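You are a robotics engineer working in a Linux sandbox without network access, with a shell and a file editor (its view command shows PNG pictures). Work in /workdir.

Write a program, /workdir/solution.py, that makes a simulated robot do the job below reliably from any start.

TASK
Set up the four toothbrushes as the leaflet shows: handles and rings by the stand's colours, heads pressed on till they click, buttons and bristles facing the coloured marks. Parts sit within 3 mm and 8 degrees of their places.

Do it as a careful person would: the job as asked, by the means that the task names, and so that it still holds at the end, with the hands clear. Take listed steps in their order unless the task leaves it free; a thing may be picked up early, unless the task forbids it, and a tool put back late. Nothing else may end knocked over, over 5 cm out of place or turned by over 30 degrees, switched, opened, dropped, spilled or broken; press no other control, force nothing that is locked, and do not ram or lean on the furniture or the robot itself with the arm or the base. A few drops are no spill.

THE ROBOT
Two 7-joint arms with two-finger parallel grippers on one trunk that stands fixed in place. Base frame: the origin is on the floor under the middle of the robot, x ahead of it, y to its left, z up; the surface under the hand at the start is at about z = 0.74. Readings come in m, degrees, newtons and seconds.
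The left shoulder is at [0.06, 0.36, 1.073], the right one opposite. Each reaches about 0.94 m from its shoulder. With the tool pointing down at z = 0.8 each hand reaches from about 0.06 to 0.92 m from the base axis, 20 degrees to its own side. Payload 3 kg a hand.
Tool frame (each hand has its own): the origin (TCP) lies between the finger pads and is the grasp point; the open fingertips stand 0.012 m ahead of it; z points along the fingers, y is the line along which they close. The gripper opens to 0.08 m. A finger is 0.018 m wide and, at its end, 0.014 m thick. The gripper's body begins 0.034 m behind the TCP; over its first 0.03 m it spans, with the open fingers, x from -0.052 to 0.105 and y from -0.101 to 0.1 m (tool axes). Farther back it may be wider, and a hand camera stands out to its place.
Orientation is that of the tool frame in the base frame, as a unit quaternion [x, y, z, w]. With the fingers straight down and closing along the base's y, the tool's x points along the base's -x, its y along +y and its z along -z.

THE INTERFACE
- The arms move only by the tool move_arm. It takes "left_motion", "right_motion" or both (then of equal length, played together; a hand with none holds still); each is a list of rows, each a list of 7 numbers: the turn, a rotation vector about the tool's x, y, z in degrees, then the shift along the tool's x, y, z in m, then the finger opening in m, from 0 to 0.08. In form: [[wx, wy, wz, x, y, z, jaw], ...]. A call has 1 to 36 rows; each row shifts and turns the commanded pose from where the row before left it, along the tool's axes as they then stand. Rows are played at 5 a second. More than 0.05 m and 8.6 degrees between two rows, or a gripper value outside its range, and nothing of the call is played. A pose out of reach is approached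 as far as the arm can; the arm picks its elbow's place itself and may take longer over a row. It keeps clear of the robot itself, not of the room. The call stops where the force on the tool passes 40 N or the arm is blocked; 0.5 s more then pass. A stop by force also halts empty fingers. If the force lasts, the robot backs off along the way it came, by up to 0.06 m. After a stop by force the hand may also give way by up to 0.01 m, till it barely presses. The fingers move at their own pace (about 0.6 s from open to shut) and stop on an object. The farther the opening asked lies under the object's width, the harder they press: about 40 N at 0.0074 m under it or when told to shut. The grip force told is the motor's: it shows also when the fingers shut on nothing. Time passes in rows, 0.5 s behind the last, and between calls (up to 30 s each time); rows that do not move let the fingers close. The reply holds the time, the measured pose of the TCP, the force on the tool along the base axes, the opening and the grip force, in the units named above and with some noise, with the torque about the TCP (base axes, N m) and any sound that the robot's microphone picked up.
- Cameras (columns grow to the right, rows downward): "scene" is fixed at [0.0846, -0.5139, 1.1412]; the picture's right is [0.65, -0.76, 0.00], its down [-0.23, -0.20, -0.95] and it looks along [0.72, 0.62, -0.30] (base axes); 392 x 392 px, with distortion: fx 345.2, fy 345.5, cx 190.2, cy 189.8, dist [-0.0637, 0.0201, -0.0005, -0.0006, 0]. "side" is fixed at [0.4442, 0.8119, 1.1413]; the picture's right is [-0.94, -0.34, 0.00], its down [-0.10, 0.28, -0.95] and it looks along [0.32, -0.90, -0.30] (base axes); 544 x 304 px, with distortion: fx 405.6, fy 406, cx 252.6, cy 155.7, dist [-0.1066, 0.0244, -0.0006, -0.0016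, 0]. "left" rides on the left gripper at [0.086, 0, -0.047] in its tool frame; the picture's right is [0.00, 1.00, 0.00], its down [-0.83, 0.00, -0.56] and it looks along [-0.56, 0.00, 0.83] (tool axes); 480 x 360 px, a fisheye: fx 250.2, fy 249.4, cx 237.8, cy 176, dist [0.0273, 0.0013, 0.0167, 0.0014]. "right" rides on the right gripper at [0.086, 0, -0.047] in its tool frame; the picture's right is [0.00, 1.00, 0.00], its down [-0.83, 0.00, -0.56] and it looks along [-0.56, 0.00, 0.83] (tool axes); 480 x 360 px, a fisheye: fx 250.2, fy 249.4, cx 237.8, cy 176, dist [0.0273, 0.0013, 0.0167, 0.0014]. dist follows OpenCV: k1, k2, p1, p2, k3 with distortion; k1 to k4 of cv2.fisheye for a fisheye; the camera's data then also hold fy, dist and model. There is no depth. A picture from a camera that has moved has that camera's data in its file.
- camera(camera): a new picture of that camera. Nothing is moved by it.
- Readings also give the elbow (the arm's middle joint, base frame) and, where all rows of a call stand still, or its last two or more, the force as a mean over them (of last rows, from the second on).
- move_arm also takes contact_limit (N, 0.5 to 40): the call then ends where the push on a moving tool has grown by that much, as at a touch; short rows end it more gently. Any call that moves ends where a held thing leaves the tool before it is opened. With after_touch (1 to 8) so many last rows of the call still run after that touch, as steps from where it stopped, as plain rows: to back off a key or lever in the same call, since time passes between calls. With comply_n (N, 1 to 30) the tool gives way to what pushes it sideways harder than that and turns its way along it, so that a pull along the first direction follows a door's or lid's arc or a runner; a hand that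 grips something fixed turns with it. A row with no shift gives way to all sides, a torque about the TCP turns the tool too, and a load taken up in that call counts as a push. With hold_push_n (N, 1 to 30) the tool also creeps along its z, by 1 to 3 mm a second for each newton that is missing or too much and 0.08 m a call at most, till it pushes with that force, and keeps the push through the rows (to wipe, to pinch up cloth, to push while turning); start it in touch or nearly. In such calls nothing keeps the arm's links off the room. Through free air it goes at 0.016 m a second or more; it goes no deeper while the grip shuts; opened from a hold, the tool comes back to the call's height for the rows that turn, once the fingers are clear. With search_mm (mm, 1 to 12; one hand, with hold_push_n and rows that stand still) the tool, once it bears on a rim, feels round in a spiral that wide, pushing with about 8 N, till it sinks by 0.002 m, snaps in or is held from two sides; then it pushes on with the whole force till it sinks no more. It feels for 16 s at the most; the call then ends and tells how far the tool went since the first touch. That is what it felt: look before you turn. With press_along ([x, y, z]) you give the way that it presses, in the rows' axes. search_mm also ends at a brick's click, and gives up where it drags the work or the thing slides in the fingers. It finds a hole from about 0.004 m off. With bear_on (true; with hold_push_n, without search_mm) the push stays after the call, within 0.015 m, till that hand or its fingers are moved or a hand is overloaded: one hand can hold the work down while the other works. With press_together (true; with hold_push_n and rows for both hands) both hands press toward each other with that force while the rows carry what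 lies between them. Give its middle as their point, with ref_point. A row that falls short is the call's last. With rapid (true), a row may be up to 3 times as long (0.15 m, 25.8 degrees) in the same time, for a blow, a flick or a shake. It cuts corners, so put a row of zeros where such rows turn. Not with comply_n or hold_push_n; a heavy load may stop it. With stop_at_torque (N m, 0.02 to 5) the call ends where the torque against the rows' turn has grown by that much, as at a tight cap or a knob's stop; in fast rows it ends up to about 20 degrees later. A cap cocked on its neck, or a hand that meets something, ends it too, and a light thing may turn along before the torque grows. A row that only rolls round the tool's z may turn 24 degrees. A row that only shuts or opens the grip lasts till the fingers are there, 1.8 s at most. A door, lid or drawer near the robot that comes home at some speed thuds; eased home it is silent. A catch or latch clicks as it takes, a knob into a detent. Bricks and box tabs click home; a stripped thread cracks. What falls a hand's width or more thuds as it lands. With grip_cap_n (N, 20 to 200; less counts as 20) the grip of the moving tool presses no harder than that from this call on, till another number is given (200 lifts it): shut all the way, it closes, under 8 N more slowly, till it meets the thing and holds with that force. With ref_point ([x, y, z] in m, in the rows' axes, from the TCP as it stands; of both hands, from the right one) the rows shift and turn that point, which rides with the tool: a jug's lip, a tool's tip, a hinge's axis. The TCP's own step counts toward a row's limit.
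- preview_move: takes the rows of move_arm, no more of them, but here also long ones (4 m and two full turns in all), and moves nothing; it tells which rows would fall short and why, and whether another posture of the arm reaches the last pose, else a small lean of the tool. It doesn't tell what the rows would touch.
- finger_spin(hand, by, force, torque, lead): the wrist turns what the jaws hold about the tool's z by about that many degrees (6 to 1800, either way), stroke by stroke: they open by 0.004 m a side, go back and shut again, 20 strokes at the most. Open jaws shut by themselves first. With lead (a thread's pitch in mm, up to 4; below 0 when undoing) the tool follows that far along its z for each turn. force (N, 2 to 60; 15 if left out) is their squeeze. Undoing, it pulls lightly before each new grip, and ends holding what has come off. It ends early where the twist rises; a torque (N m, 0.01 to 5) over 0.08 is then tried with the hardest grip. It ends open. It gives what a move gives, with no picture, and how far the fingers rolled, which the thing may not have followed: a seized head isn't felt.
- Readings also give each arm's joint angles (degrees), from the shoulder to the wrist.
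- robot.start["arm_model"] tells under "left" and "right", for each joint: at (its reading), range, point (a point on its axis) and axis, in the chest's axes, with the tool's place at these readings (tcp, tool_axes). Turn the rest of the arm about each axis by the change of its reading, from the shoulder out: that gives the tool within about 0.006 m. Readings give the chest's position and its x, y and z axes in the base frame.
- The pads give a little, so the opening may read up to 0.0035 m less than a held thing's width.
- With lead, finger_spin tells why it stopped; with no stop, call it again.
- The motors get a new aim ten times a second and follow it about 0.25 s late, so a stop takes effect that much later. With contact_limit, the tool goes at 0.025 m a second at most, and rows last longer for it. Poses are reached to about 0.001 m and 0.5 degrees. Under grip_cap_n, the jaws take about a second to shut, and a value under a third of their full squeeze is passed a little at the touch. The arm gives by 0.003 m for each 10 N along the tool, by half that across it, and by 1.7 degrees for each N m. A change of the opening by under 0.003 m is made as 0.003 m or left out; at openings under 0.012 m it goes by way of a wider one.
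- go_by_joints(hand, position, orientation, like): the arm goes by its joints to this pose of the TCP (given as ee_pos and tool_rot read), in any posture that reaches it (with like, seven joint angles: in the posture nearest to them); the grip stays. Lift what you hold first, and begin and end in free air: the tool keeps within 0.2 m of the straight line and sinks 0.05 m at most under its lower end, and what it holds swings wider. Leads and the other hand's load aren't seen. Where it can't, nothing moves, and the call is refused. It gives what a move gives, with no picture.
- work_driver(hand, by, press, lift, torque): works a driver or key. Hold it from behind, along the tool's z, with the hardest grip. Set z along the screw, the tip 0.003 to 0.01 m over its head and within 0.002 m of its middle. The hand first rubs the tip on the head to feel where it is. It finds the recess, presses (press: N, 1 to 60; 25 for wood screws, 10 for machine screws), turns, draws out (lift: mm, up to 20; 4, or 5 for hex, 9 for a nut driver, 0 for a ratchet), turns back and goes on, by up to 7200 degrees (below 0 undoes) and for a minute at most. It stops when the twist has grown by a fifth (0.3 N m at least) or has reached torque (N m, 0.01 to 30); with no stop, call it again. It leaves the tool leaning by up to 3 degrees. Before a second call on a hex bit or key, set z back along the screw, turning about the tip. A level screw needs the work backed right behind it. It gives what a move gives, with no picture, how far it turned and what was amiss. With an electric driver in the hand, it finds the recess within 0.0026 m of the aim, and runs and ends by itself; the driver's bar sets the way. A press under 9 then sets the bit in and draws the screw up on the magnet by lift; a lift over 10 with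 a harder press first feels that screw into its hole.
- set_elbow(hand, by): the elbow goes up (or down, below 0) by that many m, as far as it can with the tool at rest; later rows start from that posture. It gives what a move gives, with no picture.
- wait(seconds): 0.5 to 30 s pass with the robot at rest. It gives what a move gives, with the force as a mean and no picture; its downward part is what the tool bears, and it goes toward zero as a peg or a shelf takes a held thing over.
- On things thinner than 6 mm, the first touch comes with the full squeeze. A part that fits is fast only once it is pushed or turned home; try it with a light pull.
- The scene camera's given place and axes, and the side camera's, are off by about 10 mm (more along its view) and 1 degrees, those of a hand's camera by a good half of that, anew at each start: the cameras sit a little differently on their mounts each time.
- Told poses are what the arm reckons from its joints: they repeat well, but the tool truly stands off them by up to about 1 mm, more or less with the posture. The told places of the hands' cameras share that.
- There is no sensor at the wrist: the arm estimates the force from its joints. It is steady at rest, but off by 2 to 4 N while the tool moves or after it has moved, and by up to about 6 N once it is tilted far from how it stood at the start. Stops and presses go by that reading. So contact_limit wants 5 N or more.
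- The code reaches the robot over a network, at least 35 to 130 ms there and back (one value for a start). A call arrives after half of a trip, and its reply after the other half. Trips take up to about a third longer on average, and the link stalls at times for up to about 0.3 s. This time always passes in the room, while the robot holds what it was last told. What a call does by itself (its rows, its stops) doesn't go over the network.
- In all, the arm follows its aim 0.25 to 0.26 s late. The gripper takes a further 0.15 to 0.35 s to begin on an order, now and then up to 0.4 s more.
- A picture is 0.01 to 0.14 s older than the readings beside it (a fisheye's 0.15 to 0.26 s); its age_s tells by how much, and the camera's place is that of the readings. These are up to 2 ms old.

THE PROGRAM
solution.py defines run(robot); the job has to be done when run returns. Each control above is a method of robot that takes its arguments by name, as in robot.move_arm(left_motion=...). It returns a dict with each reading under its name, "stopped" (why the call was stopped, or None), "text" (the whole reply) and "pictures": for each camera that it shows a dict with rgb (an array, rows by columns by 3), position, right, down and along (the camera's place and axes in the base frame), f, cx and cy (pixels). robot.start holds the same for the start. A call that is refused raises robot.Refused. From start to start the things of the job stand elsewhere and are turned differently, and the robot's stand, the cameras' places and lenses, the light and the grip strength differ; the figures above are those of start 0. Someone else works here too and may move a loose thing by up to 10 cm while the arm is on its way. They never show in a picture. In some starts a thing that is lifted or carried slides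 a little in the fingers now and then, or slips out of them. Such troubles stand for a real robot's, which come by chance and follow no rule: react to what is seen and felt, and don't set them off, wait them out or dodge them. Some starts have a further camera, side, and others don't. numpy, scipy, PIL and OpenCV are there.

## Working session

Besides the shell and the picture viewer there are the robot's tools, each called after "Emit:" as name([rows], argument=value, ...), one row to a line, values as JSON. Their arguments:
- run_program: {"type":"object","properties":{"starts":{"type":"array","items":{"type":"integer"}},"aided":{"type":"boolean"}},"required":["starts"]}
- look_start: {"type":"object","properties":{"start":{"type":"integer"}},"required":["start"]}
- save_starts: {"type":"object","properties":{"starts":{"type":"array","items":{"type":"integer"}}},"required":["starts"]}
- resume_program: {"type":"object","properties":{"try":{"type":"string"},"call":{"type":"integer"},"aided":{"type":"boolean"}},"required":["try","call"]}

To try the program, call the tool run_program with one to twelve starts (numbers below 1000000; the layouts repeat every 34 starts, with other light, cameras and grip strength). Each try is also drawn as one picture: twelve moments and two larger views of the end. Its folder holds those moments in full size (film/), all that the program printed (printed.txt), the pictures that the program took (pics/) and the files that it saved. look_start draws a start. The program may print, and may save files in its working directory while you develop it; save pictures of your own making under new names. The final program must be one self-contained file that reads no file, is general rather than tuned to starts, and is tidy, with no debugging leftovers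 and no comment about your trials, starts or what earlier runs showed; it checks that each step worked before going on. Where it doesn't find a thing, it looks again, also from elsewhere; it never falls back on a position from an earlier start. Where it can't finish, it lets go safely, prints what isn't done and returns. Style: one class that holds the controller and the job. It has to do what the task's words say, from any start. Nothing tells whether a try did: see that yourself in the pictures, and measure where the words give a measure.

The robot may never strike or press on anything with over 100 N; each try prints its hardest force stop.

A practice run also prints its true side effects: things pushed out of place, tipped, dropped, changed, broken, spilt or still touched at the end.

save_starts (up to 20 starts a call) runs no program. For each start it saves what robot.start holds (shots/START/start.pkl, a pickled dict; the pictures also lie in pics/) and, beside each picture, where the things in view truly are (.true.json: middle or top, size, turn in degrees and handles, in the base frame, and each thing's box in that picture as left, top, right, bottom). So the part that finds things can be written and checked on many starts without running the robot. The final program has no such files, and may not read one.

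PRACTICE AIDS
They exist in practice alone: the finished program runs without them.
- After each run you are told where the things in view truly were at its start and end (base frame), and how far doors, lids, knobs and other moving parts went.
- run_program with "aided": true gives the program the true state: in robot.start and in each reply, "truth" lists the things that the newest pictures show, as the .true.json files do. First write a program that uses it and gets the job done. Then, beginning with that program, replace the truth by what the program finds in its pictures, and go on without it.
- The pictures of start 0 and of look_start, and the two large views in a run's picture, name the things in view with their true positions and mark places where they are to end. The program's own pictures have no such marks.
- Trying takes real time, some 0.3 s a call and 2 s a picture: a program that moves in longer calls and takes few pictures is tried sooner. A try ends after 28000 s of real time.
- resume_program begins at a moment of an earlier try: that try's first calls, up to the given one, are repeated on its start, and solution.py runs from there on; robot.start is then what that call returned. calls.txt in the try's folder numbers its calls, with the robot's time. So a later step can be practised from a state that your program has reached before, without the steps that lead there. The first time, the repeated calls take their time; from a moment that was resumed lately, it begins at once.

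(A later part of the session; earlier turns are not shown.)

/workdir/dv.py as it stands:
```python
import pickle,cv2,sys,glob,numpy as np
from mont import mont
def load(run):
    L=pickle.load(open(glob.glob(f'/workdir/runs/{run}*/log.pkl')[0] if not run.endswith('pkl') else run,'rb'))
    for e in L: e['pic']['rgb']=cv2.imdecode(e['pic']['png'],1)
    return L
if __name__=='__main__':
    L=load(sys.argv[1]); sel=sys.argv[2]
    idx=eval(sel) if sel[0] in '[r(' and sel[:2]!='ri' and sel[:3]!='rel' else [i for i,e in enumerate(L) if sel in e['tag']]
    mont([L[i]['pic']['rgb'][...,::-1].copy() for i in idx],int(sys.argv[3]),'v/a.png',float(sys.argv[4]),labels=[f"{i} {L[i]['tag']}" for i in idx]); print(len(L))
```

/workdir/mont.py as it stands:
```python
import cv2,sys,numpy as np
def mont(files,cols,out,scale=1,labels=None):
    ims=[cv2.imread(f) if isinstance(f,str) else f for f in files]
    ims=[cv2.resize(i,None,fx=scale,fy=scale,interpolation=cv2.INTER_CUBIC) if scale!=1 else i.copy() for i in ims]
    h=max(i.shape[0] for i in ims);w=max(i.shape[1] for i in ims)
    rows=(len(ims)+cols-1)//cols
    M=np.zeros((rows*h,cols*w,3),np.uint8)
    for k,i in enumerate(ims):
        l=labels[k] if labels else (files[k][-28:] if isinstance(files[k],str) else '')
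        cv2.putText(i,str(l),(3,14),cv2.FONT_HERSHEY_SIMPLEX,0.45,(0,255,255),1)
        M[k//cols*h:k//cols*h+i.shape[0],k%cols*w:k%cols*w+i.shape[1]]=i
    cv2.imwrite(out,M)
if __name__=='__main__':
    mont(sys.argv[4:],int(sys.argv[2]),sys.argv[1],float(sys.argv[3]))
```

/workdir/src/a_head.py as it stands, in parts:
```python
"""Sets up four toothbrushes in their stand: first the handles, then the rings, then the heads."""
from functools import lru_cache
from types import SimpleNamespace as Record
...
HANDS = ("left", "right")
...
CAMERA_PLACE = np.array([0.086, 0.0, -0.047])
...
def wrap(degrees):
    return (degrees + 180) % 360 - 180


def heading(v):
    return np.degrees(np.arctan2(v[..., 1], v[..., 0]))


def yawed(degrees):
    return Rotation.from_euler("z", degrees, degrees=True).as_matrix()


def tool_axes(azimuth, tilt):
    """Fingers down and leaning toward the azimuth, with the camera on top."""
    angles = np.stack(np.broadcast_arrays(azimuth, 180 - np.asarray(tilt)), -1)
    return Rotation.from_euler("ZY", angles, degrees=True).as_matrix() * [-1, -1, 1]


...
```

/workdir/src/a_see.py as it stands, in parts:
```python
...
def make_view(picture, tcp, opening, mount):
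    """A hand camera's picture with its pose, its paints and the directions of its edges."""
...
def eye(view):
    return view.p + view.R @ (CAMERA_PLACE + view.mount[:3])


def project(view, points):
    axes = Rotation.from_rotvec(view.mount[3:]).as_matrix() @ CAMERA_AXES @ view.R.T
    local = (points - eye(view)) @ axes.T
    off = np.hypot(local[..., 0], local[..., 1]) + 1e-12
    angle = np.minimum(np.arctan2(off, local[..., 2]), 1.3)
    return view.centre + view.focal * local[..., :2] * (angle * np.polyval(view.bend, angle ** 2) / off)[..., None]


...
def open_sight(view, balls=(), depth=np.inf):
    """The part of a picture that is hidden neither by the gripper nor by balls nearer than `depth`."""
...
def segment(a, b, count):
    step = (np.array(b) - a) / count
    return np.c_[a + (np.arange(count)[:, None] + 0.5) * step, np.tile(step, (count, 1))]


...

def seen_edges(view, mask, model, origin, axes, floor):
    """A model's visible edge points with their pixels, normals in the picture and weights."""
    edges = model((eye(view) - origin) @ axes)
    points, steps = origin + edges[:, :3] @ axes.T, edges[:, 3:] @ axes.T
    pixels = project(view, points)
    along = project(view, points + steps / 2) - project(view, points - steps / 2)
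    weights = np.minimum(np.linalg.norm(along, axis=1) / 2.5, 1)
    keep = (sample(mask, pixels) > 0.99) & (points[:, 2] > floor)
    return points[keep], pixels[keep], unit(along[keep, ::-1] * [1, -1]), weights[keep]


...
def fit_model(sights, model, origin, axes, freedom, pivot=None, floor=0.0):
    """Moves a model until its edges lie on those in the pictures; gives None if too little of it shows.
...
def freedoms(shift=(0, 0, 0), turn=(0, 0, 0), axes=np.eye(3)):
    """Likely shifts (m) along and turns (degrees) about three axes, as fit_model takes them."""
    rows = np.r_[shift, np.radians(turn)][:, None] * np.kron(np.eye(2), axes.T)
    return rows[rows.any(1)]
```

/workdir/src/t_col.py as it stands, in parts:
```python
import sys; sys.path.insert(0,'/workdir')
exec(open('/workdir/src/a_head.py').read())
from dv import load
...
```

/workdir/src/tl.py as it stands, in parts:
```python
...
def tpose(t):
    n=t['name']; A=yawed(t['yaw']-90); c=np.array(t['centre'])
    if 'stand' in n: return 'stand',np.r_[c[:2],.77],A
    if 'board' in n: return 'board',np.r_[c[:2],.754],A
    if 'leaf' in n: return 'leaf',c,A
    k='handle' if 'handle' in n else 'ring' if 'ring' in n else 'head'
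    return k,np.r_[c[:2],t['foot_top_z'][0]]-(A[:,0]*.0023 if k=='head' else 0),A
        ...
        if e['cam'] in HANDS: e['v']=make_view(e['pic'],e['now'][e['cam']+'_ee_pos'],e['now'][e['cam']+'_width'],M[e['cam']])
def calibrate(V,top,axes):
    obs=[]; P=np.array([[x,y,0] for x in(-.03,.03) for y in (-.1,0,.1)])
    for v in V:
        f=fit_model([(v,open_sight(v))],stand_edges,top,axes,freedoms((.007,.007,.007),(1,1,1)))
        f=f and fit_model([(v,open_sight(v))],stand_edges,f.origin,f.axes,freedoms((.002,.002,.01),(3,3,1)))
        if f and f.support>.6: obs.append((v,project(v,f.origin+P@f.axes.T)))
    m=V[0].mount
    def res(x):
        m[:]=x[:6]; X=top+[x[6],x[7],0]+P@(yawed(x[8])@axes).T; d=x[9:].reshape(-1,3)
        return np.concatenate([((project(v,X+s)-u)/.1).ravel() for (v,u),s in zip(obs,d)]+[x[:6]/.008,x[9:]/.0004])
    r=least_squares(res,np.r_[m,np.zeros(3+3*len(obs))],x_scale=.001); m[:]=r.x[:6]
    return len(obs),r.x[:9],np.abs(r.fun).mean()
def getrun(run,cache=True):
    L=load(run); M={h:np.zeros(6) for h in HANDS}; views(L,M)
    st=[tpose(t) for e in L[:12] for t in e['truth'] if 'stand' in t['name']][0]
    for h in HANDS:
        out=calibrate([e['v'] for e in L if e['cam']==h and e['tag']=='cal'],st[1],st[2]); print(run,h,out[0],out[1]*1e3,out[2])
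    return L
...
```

View /workdir/v/a.png

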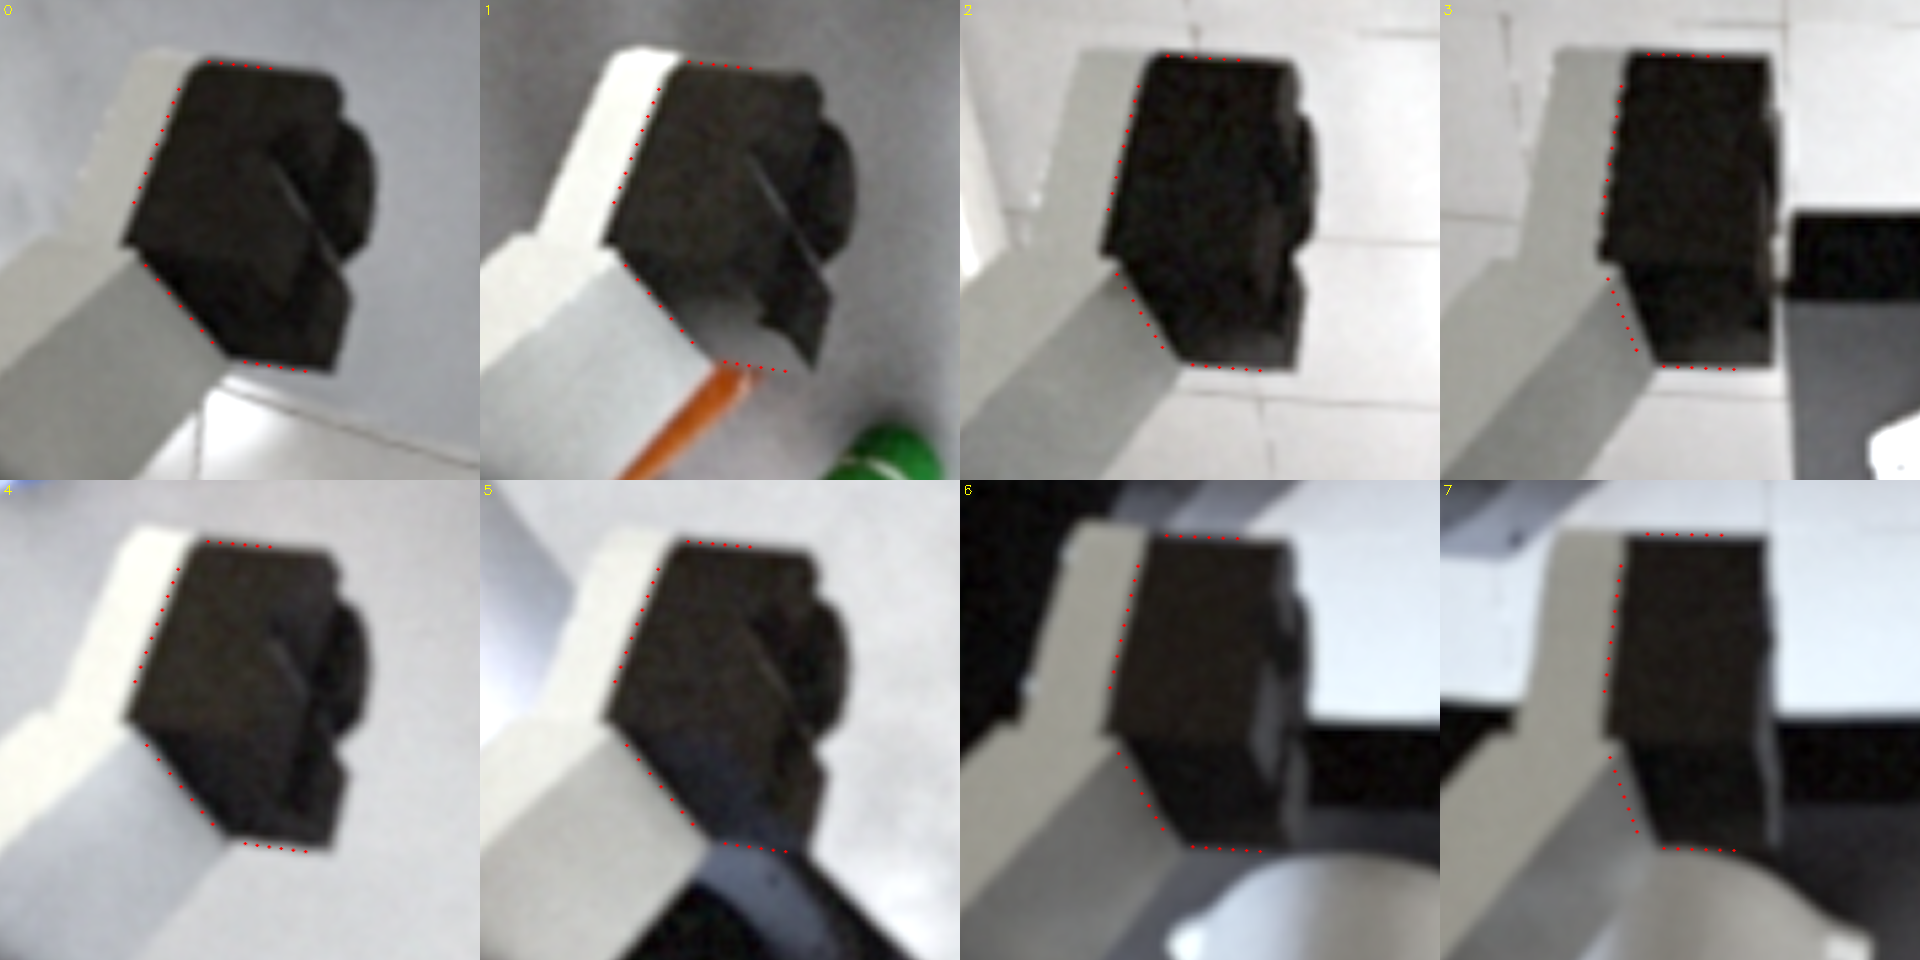

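```bash
cd /workdir; python3 - <<'E'
s=open('src/a_see.py').read()
s=s.replace('''def seen_edges(''','''def pad_edges(opening, _):
    """The borders of the two black finger pads, in the tool's axes."""
    lines = [((.0093, .0025, .0092), (.0093, .0083, .0092)), ((.0093, .0095, .007), (.0093, .0095, -.0035)),
             ((.006, .0089, -.0054), (-.008, .0089, -.0054)), ((-.0097, .0025, -.0054), (-.0097, .0083, -.0054))]
    return np.concatenate([segment(*(np.array(line) + [0, opening / 2, 0]) * [1, side, 1], 7)
                           for line in lines for side in (-1, 1)])


def in_tool_axes(view):
    return Record(**{**vars(view), "p": np.zeros(3), "R": np.eye(3)})


def fit_mount(mount, sightings, top, axes):
    """Finds how a camera sits on its mount, from the finger pads and from where the stand appears in each view."""
    marks = np.array([[x, y, 0] for x in (-.03, .03) for y in (-.1, 0, .1)])
    pixels = [project(view, seen.origin + marks @ seen.axes.T) for view, seen in sightings]
    own = [in_tool_axes(view) for view, _ in sightings]
    tips, tip_pixels = np.array([[0, -.05, 0], [0, .05, 0]]), None

    def misfit(x):
        mount[:] = x[:6]
        errors = [x[:6] / 0.008, x[8:9] / 0.001, x[10:] / np.tile([.0004] * 3 + [.001] * 3, len(pixels))]
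        for (view, _), seen, play in zip(sightings, pixels, x[10:].reshape(-1, 6)):
            points = marks @ (yawed(np.degrees(x[9])) @ axes).T + top + x[6:9]
            errors.append((project(view, points + play[:3] + np.cross(play[3:], points - view.p)) - seen).ravel() / 0.15)
        if tip_pixels is not None:
            errors.append((project(own[0], tips) - tip_pixels).ravel() / 0.25)
        return np.concatenate(errors)

    x = least_squares(misfit, np.r_[mount, np.zeros(4 + 6 * len(pixels))], x_scale=0.001).x
    pads = fit_model([(view, np.ones_like(view.faint)) for view in own], partial(pad_edges, own[0].opening),
                     np.zeros(3), np.eye(3), freedoms((.0015, .0015, .0015), (.5, 0, .5)), floor=-1)
    if pads and pads.support > 0.5:
        tip_pixels = project(own[0], pads.origin + tips @ pads.axes.T)
        x = least_squares(misfit, x, x_scale=0.001).x
    mount[:] = x[:6]
    return top + x[6:9], yawed(np.degrees(x[9])) @ axes, (misfit(x) ** 2).sum(), pads.support


def seen_edges(''')
open('src/a_see.py','w').write(s)
s=open('src/a_head.py').read()
s=s.replace("import lru_cache","import lru_cache, partial")
open('src/a_head.py','w').write(s)
s=open('src/tl.py').read()
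a=s.index('def calibrate'); b=s.index('def getrun')
s=s[:a]+'''def calibrate(V,top,axes):
    obs=[]
    for v in V:
        f=fit_model([(v,open_sight(v))],stand_edges,top,axes,freedoms((.007,.007,.007),(1,1,1)))
        f=f and fit_model([(v,open_sight(v))],stand_edges,f.origin,f.axes,freedoms((.002,.002,.01),(3,3,1)))
        if f and f.support>.6: obs.append((v,f))
    t,A,chi,sup=fit_mount(V[0].mount,obs,top,axes)
    return len(obs),np.r_[V[0].mount,t-top,np.radians(wrap(heading(A[:,0])-180))],(round(chi,1),round(sup,2))
'''+s[b:]
s=s.replace("out[1]*1e3","(out[1]*1e3).round(1)")
open('src/tl.py','w').write(s)
E
cat > src/t_c.py <<'E'
from tl import *
for s in (0,5,11):
    L=pickle.load(open(f'runs/008_start{s}/log.pkl','rb')); st=[tpose(t) for t in L[0][2]['truth'] if 'stand' in t['name']][0]
    for h in HANDS:
        m=np.zeros(6); Vc=[make_view(l['pictures'][c],l[c+'_ee_pos'],l[c+'_width'],m) for t,c,l in L if c==h and t=='cal']
        tv=in_tool_axes(Vc[0]); R=tool_axes(0,30); X=(R@CAMERA_PLACE+[0,0,-.17])@R; ref=None
        for name,idx in (('all',range(len(Vc))),('4567',(4,5,6,7)),('459',(4,5,9)),('45+0',(4,5,0)),('456+1,3',(4,5,6,1,3))):
            m[:]=0; o=calibrate([Vc[i] for i in idx],st[1],st[2]); u=project(tv,X); ref=u if ref is None else ref
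            print(s,h,'%-8s'%name,o[0],(o[1]*1e3).round(1),o[2],'mm at nadir',((u-ref)*.17/.25).round(2))
E
python3 src/t_c.py
```

```text
0 left all      11 [-2.9 -1.5  7.6  3.9  1.4 -3.7  0.2 -0.1 -0.2 -0.2] (np.float64(37.5), np.float64(0.96)) mm at nadir [0. 0.]
0 left 4567     4 [-3.  -1.6  7.5  1.7 -0.  -3.8  0.4 -0.6  0.1 -0.6] (np.float64(5.8), np.float64(0.96)) mm at nadir [-0.11  0.16]
0 left 459      3 [-3.  -1.6  7.6  3.5  0.2 -3.9  0.1 -0.3 -0.1 -0.5] (np.float64(2.6), np.float64(0.97)) mm at nadir [-0.1  -0.03]
0 left 45+0     3 [-2.9 -1.4  7.7  4.5  1.7 -4.5 -0.   0.1 -0.1 -0.7] (np.float64(7.1), np.float64(0.97)) mm at nadir [-0.05 -0.07]
0 left 456+1,3  5 [-2.9 -1.5  7.6  3.5  1.2 -4.   0.2 -0.3 -0.3 -0.6] (np.float64(16.0), np.float64(0.97)) mm at nadir [-0.03  0.03]
0 right all      14 [ 5.7 -5.  -9.9  2.5 -0.2 -0.5 -0.2 -0.5 -0.1 -0.7] (np.float64(63.0), np.float64(0.98)) mm at nadir [0. 0.]
0 right 4567     4 [  5.8  -5.  -10.    2.    0.9   0.6  -0.2   0.    0.3   0.3] (np.float64(5.7), np.float64(0.99)) mm at nadir [0.19 0.16]
0 right 459      3 [ 5.9 -4.9 -9.8  3.7  1.3  0.2 -0.6 -0.   0.1 -0.1] (np.float64(6.0), np.float64(0.99)) mm at nadir [ 0.2  -0.01]
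0 right 45+0     3 [ 6.  -5.2 -9.8  3.7 -1.   0.9 -0.3 -0.6  0.2  0.7] (np.float64(8.8), np.float64(0.99)) mm at nadir [0.11 0.03]
0 right 456+1,3  5 [ 5.9 -5.3 -9.8  3.5 -1.6  1.4 -0.4 -0.6  0.2  1. ] (np.float64(10.7), np.float64(0.99)) mm at nadir [0.11 0.04]
5 left all      11 [ 2.5 -3.2 -2.9  2.8 -6.1 -5.8 -0.4 -1.  -0.3 -0.8] (np.float64(32.2), np.float64(0.98)) mm at nadir [0. 0.]
5 left 4567     4 [ 2.5 -3.1 -2.8  3.5 -4.6 -4.7 -0.4 -0.4 -0.4  0.1] (np.float64(6.5), np.float64(0.97)) mm at nadir [ 0.21 -0.07]
5 left 459      3 [ 2.5 -3.1 -2.8  3.9 -3.8 -4.3 -0.3 -0.2 -0.3  0. ] (np.float64(3.4), np.float64(0.99)) mm at nadir [ 0.27 -0.12]
5 left 45+0     3 [ 2.5 -3.4 -2.9  2.7 -7.  -3.6 -0.3 -1.1 -0.2  1.2] (np.float64(5.7), np.float64(0.99)) mm at nadir [ 0.1 -0. ]
5 left 456+1,3  5 [ 2.4 -3.3 -2.9  2.6 -6.4 -4.7 -0.5 -1.  -0.2  0.4] (np.float64(17.5), np.float64(0.99)) mm at nadir [ 0.06 -0.02]
5 right all      14 [ -3.9  -2.7   6.1  12.2  -2.4 -10.6  -1.1  -0.1  -0.5  -3.4] (np.float64(110.4), np.float64(0.97)) mm at nadir [0. 0.]
5 right 4567     4 [-3.7 -2.7  6.2 13.6  0.3 -8.1 -1.7  0.9 -0.2 -0.7] (np.float64(35.7), np.float64(0.97)) mm at nadir [ 0.46 -0.05]
5 right 459      3 [-3.7 -2.7  6.2 14.1  0.9 -7.5 -1.9  1.  -0.4 -0.6] (np.float64(16.8), np.float64(0.98)) mm at nadir [ 0.56 -0.11]
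5 right 45+0     3 [-3.8 -3.5  6.2 13.  -5.4 -5.1 -1.1 -0.4 -0.   1.9] (np.float64(17.3), np.float64(0.98)) mm at nadir [0.37 0.  ]
5 right 456+1,3  5 [-3.7 -3.4  6.1 13.4 -5.1 -6.  -1.1 -0.3 -0.3  1.1] (np.float64(24.3), np.float64(0.98)) mm at nadir [ 0.34 -0.03]
11 left all      11 [-3.6  1.9  7.1 -7.1 -7.3 -6.9  0.1  0.3 -0.3  3.7] (np.float64(77.4), np.float64(0.96)) mm at nadir [0. 0.]
11 left 4567     4 [-3.7  2.   6.9 -9.7 -6.5 -7.4  0.6  0.1  0.   3.3] (np.float64(10.2), np.float64(0.96)) mm at nadir [0.02 0.23]
11 left 459      3 [-3.7  2.2  7.  -8.1 -5.9 -7.9  0.5  0.5 -0.2  2.7] (np.float64(5.9), np.float64(0.97)) mm at nadir [0.01 0.06]
11 left 45+0     3 [-3.5  1.8  7.2 -5.9 -8.2 -6.1 -0.2  0.1 -0.3  4.2] (np.float64(10.1), np.float64(0.98)) mm at nadir [ 0.01 -0.08]
11 left 456+1,3  5 [-3.6  2.   7.1 -6.7 -6.8 -7.3 -0.   0.3  0.1  3.5] (np.float64(30.8), np.float64(0.96)) mm at nadir [ 0.04 -0.01]
11 right all      14 [-5.6  3.4 -4.4  1.  -2.3  0.8 -0.5 -0.2 -0.2  0.3] (np.float64(48.5), np.float64(0.84)) mm at nadir [0. 0.]
11 right 4567     4 [-5.5  3.2 -4.4  1.4 -2.6  2.1 -0.7 -0.1  0.1  1.4] (np.float64(8.9), np.float64(0.86)) mm at nadir [0.15 0.05]
11 right 459      3 [-5.4  3.4 -4.2  4.  -1.2  1.4 -1.5 -0.1 -0.2  1. ] (np.float64(7.7), np.float64(0.84)) mm at nadir [ 0.21 -0.18]
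11 right 45+0     3 [-5.5  3.1 -4.4  1.5 -3.4  2.4 -0.8 -0.4  0.   1.9] (np.float64(6.5), np.float64(0.88)) mm at nadir [0.11 0.04]
11 right 456+1,3  5 [-5.4  3.1 -4.4  2.  -3.8  2.6 -0.8 -0.5 -0.   2.1] (np.float64(9.2), np.float64(0.85)) mm at nadir [0.08 0.  ]
```

```bash
cd /workdir; ls -la . src runs | head -100; wc -l src/*.py
```

```text
.:
total 116
drwxr-xr-x  9 agent agent  4096 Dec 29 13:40 .
drwxr-xr-x 22 root  root   4096 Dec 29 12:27 ..
-rw-r--r--  1 agent agent  3079 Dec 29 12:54 base.py
-rw-r--r--  1 agent agent   622 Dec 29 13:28 dv.py
-rw-r--r--  1 agent agent  1147 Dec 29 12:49 geo.py
-rw-r--r--  1 agent agent  1537 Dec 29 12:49 kin.py
-rw-r--r--  1 agent agent   449 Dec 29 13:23 lay.py
-rw-r--r--  1 agent agent   293 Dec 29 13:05 m0.pkl
-rw-r--r--  1 agent agent   790 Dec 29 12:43 mont.py
drwxr-xr-x  2 agent agent  4096 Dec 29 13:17 old
drwxr-xr-x  2 agent agent  4096 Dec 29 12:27 pics
-rwxr-xr-x  1 agent agent   155 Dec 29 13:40 pr.sh
drwxr-xr-x 14 agent agent  4096 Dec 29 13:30 runs
drwxr-xr-x 51 agent agent  4096 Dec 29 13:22 shots
-rw-r--r--  1 agent agent 33103 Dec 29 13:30 solution.py
drwxr-xr-x  2 agent agent  4096 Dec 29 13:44 src
drwxr-xr-x  3 agent agent  4096 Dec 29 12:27 start0
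-rw-r--r--  1 agent agent  2013 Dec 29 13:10 t4.py
-rw-r--r--  1 agent agent  4406 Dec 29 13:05 t_cal.py
drwxr-xr-x  2 agent agent  4096 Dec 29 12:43 v

runs:
total 56
drwxr-xr-x 14 agent agent 4096 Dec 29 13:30 .
drwxr-xr-x  9 agent agent 4096 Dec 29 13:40 ..
drwxr-xr-x  4 agent agent 4096 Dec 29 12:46 003_start0
drwxr-xr-x  4 agent agent 4096 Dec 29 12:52 004_start0
drwxr-xr-x  4 agent agent 4096 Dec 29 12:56 005_start0
drwxr-xr-x  4 agent agent 4096 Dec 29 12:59 006_start0
drwxr-xr-x  4 agent agent 4096 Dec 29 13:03 007_start0
drwxr-xr-x  4 agent agent 4096 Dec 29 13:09 008_start0
drwxr-xr-x  4 agent agent 4096 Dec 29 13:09 008_start11
drwxr-xr-x  4 agent agent 4096 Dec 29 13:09 008_start5
drwxr-xr-x  4 agent agent 4096 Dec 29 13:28 011_start0
drwxr-xr-x  4 agent agent 4096 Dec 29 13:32 012_start0
drwxr-xr-x  4 agent agent 4096 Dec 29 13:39 012_start3
drwxr-xr-x  4 agent agent 4096 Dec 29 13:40 012_start6

src:
total 92
drwxr-xr-x 2 agent agent  4096 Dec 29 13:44 .
drwxr-xr-x 9 agent agent  4096 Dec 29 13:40 ..
-rw-r--r-- 1 agent agent  4626 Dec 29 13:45 a_head.py
-rw-r--r-- 1 agent agent 13867 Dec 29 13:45 a_see.py
-rw-r--r-- 1 agent agent 10332 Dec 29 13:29 b_motion.py
-rw-r--r-- 1 agent agent  7149 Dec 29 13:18 c_plan.py
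-rw-r--r-- 1 agent agent  6162 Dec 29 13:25 e_job.py
-rw-r--r-- 1 agent agent   796 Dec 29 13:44 t_a.py
-rw-r--r-- 1 agent agent   287 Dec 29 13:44 t_b.py
-rw-r--r-- 1 agent agent   745 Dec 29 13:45 t_c.py
-rw-r--r-- 1 agent agent  1831 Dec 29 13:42 t_col.py
-rw-r--r-- 1 agent agent  1666 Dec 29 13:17 t_plan.py
-rw-r--r-- 1 agent agent  2475 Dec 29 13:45 tl.py
-rw-r--r-- 1 agent agent  5178 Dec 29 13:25 z_aided.py
  107 src/a_head.py
  252 src/a_see.py
  194 src/b_motion.py
  123 src/c_plan.py
  126 src/e_job.py
    8 src/t_a.py
    6 src/t_b.py
    9 src/t_c.py
   29 src/t_col.py
   26 src/t_plan.py
   42 src/tl.py
   79 src/z_aided.py
 1001 total
```

```bash
cd /workdir; cat src/a_head.py src/a_see.py
```

```text
"""Sets up four toothbrushes in their stand: first the handles, then the rings, then the heads."""
from functools import lru_cache, partial
from types import SimpleNamespace as Record

import cv2
import numpy as np
from scipy.optimize import least_squares
from scipy.spatial.transform import Rotation

HANDS = ("left", "right")
COLOURS = ("blue", "green", "pink", "orange")
UP = np.array([0.0, 0.0, 1.0])
TABLE = 0.74

# The stand has its origin in the middle of its top; its x points from the wells to the marks.
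STAND_SIZE = np.array([0.076, 0.244, 0.030])
STAND_PLACES = (np.arange(4) - 1.5) * 0.058
WELL_X, WELL_DEPTH = -0.008, 0.022
MARK_X, MARK_SIZE = 0.022, (0.0148, 0.0298)
BOARD_SIZE = np.array([0.11, 0.2, 0.014])

# A part has its origin in the middle of its foot, z along it and x toward its button or bristles.
#   profile: (height, radius) pairs        grasps: (tool's tilt, TCP's height, extra cost)
#   width: between the pads                opening: of the fingers when they come and go
#   seat: height of its foot on a handle   depth: how far it is lifted to come off its place
KINDS = {
    "handle": Record(
        profile=[(0, .014), (.06, .014), (.124, .0129), (.146, .0098), (.148, .005), (.155, .005),
                 (.1551, .002), (.175, .002)],
        rims=[(0, .014), (.124, .0129), (.146, .0098), (.155, .005), (.175, .002)],
        grasps=[(20, .145, 2), (30, .141, 1), (40, .140, .7), (40, .133, 0), (50, .132, .2)], width=.025, opening=.044, depth=.022),
    "ring": Record(
        profile=[(0, .0085), (.008, .0085)], rims=[(0, .0085), (.008, .0085), (.008, .0055)],
        grasps=[(20, .010, .3), (30, .011, 0), (40, .011, 0), (25, .0156, 2), (38, .016, 2)], width=.017, opening=.032, seat=.148, depth=.027),
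    "head": Record(
        profile=[(0, .007), (.012, .007), (.025, .0064), (.04, .0045), (.05, .0035), (.062, .0035)],
        rims=[(0, .007)],
        grasps=[(20, .051, .2), (30, .051, 0), (40, .051, .1)], width=.008, opening=.034, seat=.156, depth=.019),
}

BUTTON_HEIGHT, BUTTON_X, BUTTON_RADIUS = 0.105, 0.0135, 0.005
DISC_HEIGHT = 0.066
DISC_PROFILE = [(-.003, .0066), (.003, .0066), (.0031, .0058), (.0115, .0058)]
DISC_RIMS = [(-.003, .0066), (.003, .0066), (.0115, .0058)]

# The gripper as boxes in the tool's axes (x, |y| and z ranges); a finger's y counts from its pad.
FINGER_BOXES = np.array([[(-.009, .009), (0, .014), (-.012, .012)],
                         [(-.011, .011), (0, .026), (-.034, -.012)]])
BODY_BOXES = np.array([[(-.022, .022), (-.104, .104), (-.045, -.034)],
                       [(-.032, .032), (-.104, .104), (-.100, -.040)],
                       [(-.052, -.03), (-.017, .017), (-.080, -.043)],
                       [(.066, .108), (-.022, .022), (-.075, -.034)],
                       [(.030, .088), (-.012, .012), (-.095, -.060)],
                       [(-.045, .045), (-.090, .090), (-.135, -.100)]])
CAMERA_PLACE = np.array([0.086, 0.0, -0.047])
CAMERA_AXES = np.array([[0, 1, 0], [-0.82708, 0, -0.56208], [-0.56208, 0, 0.82708]])

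AZIMUTH_STEP = 5
AZIMUTHS = np.arange(-90, 91, AZIMUTH_STEP)
TURNS = 360 // AZIMUTH_STEP
REGRASP_COST = 2.0


class Trouble(Exception):
    """A step did not go as planned."""


def unit(v):
    return v / (np.linalg.norm(v, axis=-1, keepdims=True) + 1e-12)


def wrap(degrees):
    return (degrees + 180) % 360 - 180


def heading(v):
    return np.degrees(np.arctan2(v[..., 1], v[..., 0]))


def yawed(degrees):
    return Rotation.from_euler("z", degrees, degrees=True).as_matrix()


def tool_axes(azimuth, tilt):
    """Fingers down and leaning toward the azimuth, with the camera on top."""
    angles = np.stack(np.broadcast_arrays(azimuth, 180 - np.asarray(tilt)), -1)
    return Rotation.from_euler("ZY", angles, degrees=True).as_matrix() * [-1, -1, 1]


def part_balls(kind, foot, axes):
    """Balls (x, y, z, radius) that together fill a part."""
    heights, radii = np.transpose(KINDS[kind].profile)
    h = np.linspace(radii[0] / 2, heights[-1] - min(radii[-1], .004), 1 + int(heights[-1] / .009))
    balls = np.c_[foot + h[:, None] * axes[:, 2], np.interp(h, heights, radii)]
    if kind == "head":
        balls = np.r_[balls, [[*(foot + axes @ [.006, 0, .066]), .0066]]]
    return balls


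def slab_balls(slab):
    """Balls that cover the top of a box, given by the middle of its top, its axes and its size."""
    radius = 0.012
    x, y = np.meshgrid(*[np.linspace(-1, 1, 1 + int(s / .015)) * (s / 2 - .007) for s in slab.size[:2]])
    local = np.c_[x.ravel(), y.ravel(), np.full(x.size, -radius)]
    return np.c_[slab.top + local @ slab.axes.T, np.full(x.size, radius)]


# ---------------------------------------------------------------------- pictures and models

# Each paint as (hue, half its range, least saturation, most saturation).
PAINTS = {"blue": (228, 15, .45, 2), "green": (120, 42, .4, 2), "pink": (340, 18, .36, 2),
          "orange": (18, 13, .74, 2), "bristles": (202, 11, .3, 2), "wood": (34, 9, .33, .72)}


def make_view(picture, tcp, opening, mount):
    """A hand camera's picture with its pose, its paints and the directions of its edges."""
    image = cv2.GaussianBlur(picture["rgb"].astype(np.float32), (0, 0), 0.6)
    tint = np.log(image[::3, ::3].reshape(-1, 3) + 3)
    tint -= tint.mean(1, keepdims=True)
    image /= np.exp(np.median(tint[np.abs(tint).max(1) < 0.2], 0))
    hue, saturation, value = cv2.split(cv2.cvtColor(image, cv2.COLOR_RGB2HSV))
    saturation *= value / (value + 3)
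    paints = {name: np.clip((half - np.abs(wrap(hue - middle))) / 4 + 0.5, 0, 1)
              * np.clip(np.minimum(saturation - least, most - saturation) / 0.1 + 0.5, 0, 1)
              for name, (middle, half, least, most) in PAINTS.items()}
    dx, dy = (cv2.Sobel(image, cv2.CV_32F, *order, scale=1 / 8) for order in ((1, 0), (0, 1)))
    xx, yy, xy = (dx * dx).sum(2), (dy * dy).sum(2), (dx * dy).sum(2)
    faint = 3 + 0.06 * value
    grain = np.dstack([xx - yy, 2 * xy]) / (xx + yy + faint ** 2)[..., None]
    axes = np.array([picture["right"], picture["down"], picture["along"]])
    return Record(image=image, paints=paints, grain=grain, faint=faint, pale=1 - saturation, opening=opening,
                  p=np.array(tcp), R=Rotation.from_matrix(axes.T @ CAMERA_AXES).as_matrix(), mount=mount,
                  focal=np.array([picture["f"], picture["fy"]]), centre=np.array([picture["cx"], picture["cy"]]),
                  bend=np.r_[picture["dist"][::-1], 1])


def eye(view):
    return view.p + view.R @ (CAMERA_PLACE + view.mount[:3])


def project(view, points):
    axes = Rotation.from_rotvec(view.mount[3:]).as_matrix() @ CAMERA_AXES @ view.R.T
    local = (points - eye(view)) @ axes.T
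    off = np.hypot(local[..., 0], local[..., 1]) + 1e-12
    angle = np.minimum(np.arctan2(off, local[..., 2]), 1.3)
    return view.centre + view.focal * local[..., :2] * (angle * np.polyval(view.bend, angle ** 2) / off)[..., None]


def sample(image, pixels, smooth=cv2.INTER_LINEAR):
    flat = pixels.reshape(-1, pixels.shape[-2], 2).astype(np.float32)
    return cv2.remap(image, flat, None, smooth).reshape(pixels.shape[:-1] + image.shape[2:])


def open_sight(view, balls=(), depth=np.inf):
    """The part of a picture that is hidden neither by the gripper nor by balls nearer than `depth`."""
    mask = np.zeros(view.faint.shape, np.uint8)
    mask[4:-4, 4:-4] = 1
    half = view.opening / 2
    for side in (-1, 1):
        for x, outline in ((.0095, [(half, .013), (half + .015, .013), (half + .016, -.008), (half, -.008)]),
                           (.011, [(half + .006, -.006), (half + .016, 0), (half + .036, -.03), (half + .016, -.03)]),
                           (.03, [(.02, -.033), (.05, -.033), (.05, -.04), (.02, -.04)]),
                           (.03, [(.05, -.033), (.1, -.033), (.1, -.04), (.05, -.04)])):
            corners = np.array([(front, side * y, z) for front in (-x, x) for y, z in outline])
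            pixels = project(view, view.p + corners @ view.R.T).round().astype(np.int32)
            cv2.fillConvexPoly(mask, cv2.convexHull(pixels), 0)
    if len(balls):
        distance = np.linalg.norm(balls[:, :3] - eye(view), axis=1)
        for pixel, radius in zip(project(view, balls[distance < depth, :3]),
                                 (view.focal[0] * 1.1 * balls[:, 3] / distance)[distance < depth]):
            cv2.circle(mask, pixel.round().astype(int).tolist(), int(radius + 1.5), 0, -1)
    return cv2.erode(mask, np.ones((3, 3), np.uint8)).astype(np.float32)


def circle(radius, height, count=32):
    """Points round the z axis, each with the step to the next."""
    angle = np.arange(count) * 2 * np.pi / count
    x, y = radius * np.cos(angle), radius * np.sin(angle)
    return np.c_[x, y, np.full(count, height), np.c_[-y, x, np.zeros(count)] * 2 * np.pi / count]


def segment(a, b, count):
    step = (np.array(b) - a) / count
    return np.c_[a + (np.arange(count)[:, None] + 0.5) * step, np.tile(step, (count, 1))]


def flanks(profile, viewpoint):
    """The two lines along which a body of revolution is seen edge on."""
    heights, radii = np.transpose(profile)
    step = max(heights[-1] - heights[0], 0.03) / 70
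    h = np.arange(heights[0] + step / 2, heights[-1], step)
    r = np.interp(h, heights, radii)
    slope = (np.interp(h + step / 2, heights, radii) - np.interp(h - step / 2, heights, radii)) / step
    cosine = (r + slope * (viewpoint[2] - h)) / (np.hypot(*viewpoint[:2]) + 1e-9)
    h, r, slope, cosine = (v[np.abs(cosine) < 1] for v in (h, r, slope, cosine))
    lines = []
    for side in (-1, 1):
        angle = np.arctan2(viewpoint[1], viewpoint[0]) + side * np.arccos(cosine)
        x, y = np.cos(angle), np.sin(angle)
        lines.append(np.c_[r * x, r * y, h, step * np.c_[slope * x, slope * y, np.ones_like(h)]])
    return np.concatenate(lines)


def part_edges(kind, viewpoint):
    """The edges of a part that show from a viewpoint, all in the part's own axes."""
    shape, edges = KINDS[kind], []
    solids = [(np.zeros(3), np.eye(3), shape.profile, shape.rims)]
    if kind == "head":
        solids.append((DISC_HEIGHT * UP, np.roll(np.eye(3), -1, 1), DISC_PROFILE, DISC_RIMS))
    for origin, axes, profile, rims in solids:
        lines = np.concatenate([flanks(profile, (viewpoint - origin) @ axes)] + [circle(r, h) for h, r in rims])
        edges.append(np.c_[origin + lines[:, :3] @ axes.T, lines[:, 3:] @ axes.T])
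    if kind == "handle":
        edges.append(circle(BUTTON_RADIUS, BUTTON_X, 20)[:, [2, 0, 1, 5, 3, 4]] + [0, 0, BUTTON_HEIGHT, 0, 0, 0])
    edges = np.concatenate(edges)
    rays = edges[:, None, :3] + unit(viewpoint - edges[:, :3])[:, None] * np.geomspace(.0008, .18, 50)[:, None]
    hidden = np.zeros(len(edges), bool)
    for origin, axes, profile, _ in solids:
        local = (rays - origin) @ axes
        radius = np.interp(local[..., 2], *np.transpose(profile), left=0, right=0)
        hidden |= (np.hypot(local[..., 0], local[..., 1]) < radius - 0.0002).any(1)
    return edges[~hidden]


def slab_edges(size, viewpoint, corner):
    """The sides of a box's top that stand out against the table."""
    edges = []
    for axis, side in ((0, -1), (0, 1), (1, -1), (1, 1)):
        a = np.zeros(3)
        a[axis], a[1 - axis] = side * size[axis] / 2, corner - size[1 - axis] / 2
        if side * viewpoint[axis] > size[axis] / 2:
            a[2] = -size[2]
        edges.append(segment(a, a * np.where(np.arange(3) == 1 - axis, -1, 1), int(size[1 - axis] / 0.006)))
    return np.concatenate(edges)


def stand_edges(viewpoint):
    edges = slab_edges(STAND_SIZE, viewpoint, 0.016)
    edges = [edges[edges[:, 2] == 0]]
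    x, y = np.array(MARK_SIZE) / 2
    for place in STAND_PLACES:
        middle = np.array([MARK_X, place, 0])
        for side in (-1, 1):
            edges.append(segment(middle + [side * x, 0.002 - y, 0], middle + [side * x, y - 0.002, 0], 9))
            edges.append(segment(middle + [0.002 - x, side * y, 0], middle + [x - 0.002, side * y, 0], 5))
    return np.concatenate(edges)


def pad_edges(opening, _):
    """The borders of the two black finger pads, in the tool's axes."""
    lines = [((.0093, .0025, .0092), (.0093, .0083, .0092)), ((.0093, .0095, .007), (.0093, .0095, -.0035)),
             ((.006, .0089, -.0054), (-.008, .0089, -.0054)), ((-.0097, .0025, -.0054), (-.0097, .0083, -.0054))]
    return np.concatenate([segment(*(np.array(line) + [0, opening / 2, 0]) * [1, side, 1], 7)
                           for line in lines for side in (-1, 1)])


def in_tool_axes(view):
    return Record(**{**vars(view), "p": np.zeros(3), "R": np.eye(3)})


def fit_mount(mount, sightings, top, axes):
    """Finds how a camera sits on its mount, from the finger pads and from where the stand appears in each view."""
    marks = np.array([[x, y, 0] for x in (-.03, .03) for y in (-.1, 0, .1)])
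    pixels = [project(view, seen.origin + marks @ seen.axes.T) for view, seen in sightings]
    own = [in_tool_axes(view) for view, _ in sightings]
    tips, tip_pixels = np.array([[0, -.05, 0], [0, .05, 0]]), None

    def misfit(x):
        mount[:] = x[:6]
        errors = [x[:6] / 0.008, x[8:9] / 0.001, x[10:] / np.tile([.0004] * 3 + [.001] * 3, len(pixels))]
        for (view, _), seen, play in zip(sightings, pixels, x[10:].reshape(-1, 6)):
            points = marks @ (yawed(np.degrees(x[9])) @ axes).T + top + x[6:9]
            errors.append((project(view, points + play[:3] + np.cross(play[3:], points - view.p)) - seen).ravel() / 0.15)
        if tip_pixels is not None:
            errors.append((project(own[0], tips) - tip_pixels).ravel() / 0.25)
        return np.concatenate(errors)

    x = least_squares(misfit, np.r_[mount, np.zeros(4 + 6 * len(pixels))], x_scale=0.001).x
    pads = fit_model([(view, np.ones_like(view.faint)) for view in own], partial(pad_edges, own[0].opening),
                     np.zeros(3), np.eye(3), freedoms((.0015, .0015, .0015), (.5, 0, .5)), floor=-1)
    if pads and pads.support > 0.5:
        tip_pixels = project(own[0], pads.origin + tips @ pads.axes.T)
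        x = least_squares(misfit, x, x_scale=0.001).x
    mount[:] = x[:6]
    return top + x[6:9], yawed(np.degrees(x[9])) @ axes, (misfit(x) ** 2).sum(), pads.support


def seen_edges(view, mask, model, origin, axes, floor):
    """A model's visible edge points with their pixels, normals in the picture and weights."""
    edges = model((eye(view) - origin) @ axes)
    points, steps = origin + edges[:, :3] @ axes.T, edges[:, 3:] @ axes.T
    pixels = project(view, points)
    along = project(view, points + steps / 2) - project(view, points - steps / 2)
    weights = np.minimum(np.linalg.norm(along, axis=1) / 2.5, 1)
    keep = (sample(mask, pixels) > 0.99) & (points[:, 2] > floor)
    return points[keep], pixels[keep], unit(along[keep, ::-1] * [1, -1]), weights[keep]


def edge_offsets(view, pixels, normals, reach):
    """How far along each normal the nearest edge lies, and how distinct it is."""
    steps = np.arange(-reach - 1, reach + 1.1, 0.5)
    values = sample(view.image, pixels[:, None] + steps[:, None] * normals[:, None], cv2.INTER_CUBIC)
    rise = np.linalg.norm(values[:, 2:] - values[:, :-2], axis=2)
    before, middle, after, steps = rise[:, :-2], rise[:, 1:-1], rise[:, 2:], steps[2:-2]
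    peaks = middle * ((middle >= before) & (middle > after))
    best = np.arange(len(pixels)), np.argmax(peaks * np.exp(-(steps / reach) ** 2), 1)
    shift = (before - after)[best] / np.minimum((before - 2 * middle + after)[best], -1e-6)
    clear = peaks[best] ** 2 / (peaks[best] ** 2 + sample(view.faint, pixels) ** 2)
    return steps[best[1]] + np.clip(shift / 4, -0.25, 0.25), clear


def fit_model(sights, model, origin, axes, freedom, pivot=None, floor=0.0):
    """Moves a model until its edges lie on those in the pictures; gives None if too little of it shows.

    sights are pairs of a view and its mask. Each row of freedom is a likely motion (a shift, then a
    rotation vector about the pivot).
    """
    pivot = origin if pivot is None else pivot
    freedom, random = np.array(freedom, float), np.random.default_rng(0)
    amount, pose = np.zeros(len(freedom)), (origin, axes)
    for stage, reach in enumerate((None, None, 2.5, 2, 1.5, 1.5)):
        seen = []
        for view, mask in sights:
            points, pixels, normals, weights = seen_edges(view, mask, model, *pose, floor)
            if len(points):
                motions = freedom[:, None, :3] + np.cross(freedom[:, None, 3:], points - pivot)
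                seen.append((view, pixels, normals, weights, (project(view, points + motions / 50) - pixels) * 50))
        total = sum(s[3].sum() for s in seen)
        if total < 10:
            return None
        if reach is None:
            trials = random.normal(size=(1200, len(freedom))) * random.uniform(0, 1.6 / 4 ** stage, (1200, 1))
            scores = -0.008 * ((amount + trials) ** 2).sum(1)
            for view, pixels, normals, weights, flow in seen:
                grain = sample(cv2.GaussianBlur(view.grain, (0, 0), 1 - stage / 2), pixels + np.tensordot(trials, flow, 1))
                x, y = normals.T
                scores += (grain[..., 0] * (x * x - y * y) + grain[..., 1] * 2 * x * y) @ weights / total
            amount = amount + trials[scores.argmax()]
        else:
            slopes = np.concatenate([(flow * normals).sum(2).T for _, _, normals, _, flow in seen])
            offsets, clear = np.concatenate([edge_offsets(*s[:3], reach) for s in seen], 1)
            weights, change = np.concatenate([s[3] for s in seen]) * clear, np.zeros(len(freedom))
            for _ in range(4):
                trust = weights / (1 + ((offsets - slopes @ change) / 0.6) ** 2)
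                change = np.linalg.solve(slopes.T * trust @ slopes + np.eye(len(freedom)),
                                         slopes.T @ (trust * offsets) - amount)
            amount = amount + change
        shift, turn = np.split(amount @ freedom, 2)
        turn = Rotation.from_rotvec(turn).as_matrix()
        pose = pivot + shift + turn @ (origin - pivot), turn @ axes
    return Record(origin=pose[0], axes=pose[1], support=weights @ (np.abs(offsets) < 1) / total, extent=total)


def freedoms(shift=(0, 0, 0), turn=(0, 0, 0), axes=np.eye(3)):
    """Likely shifts (m) along and turns (degrees) about three axes, as fit_model takes them."""
    rows = np.r_[shift, np.radians(turn)][:, None] * np.kron(np.eye(2), axes.T)
    return rows[rows.any(1)]
```

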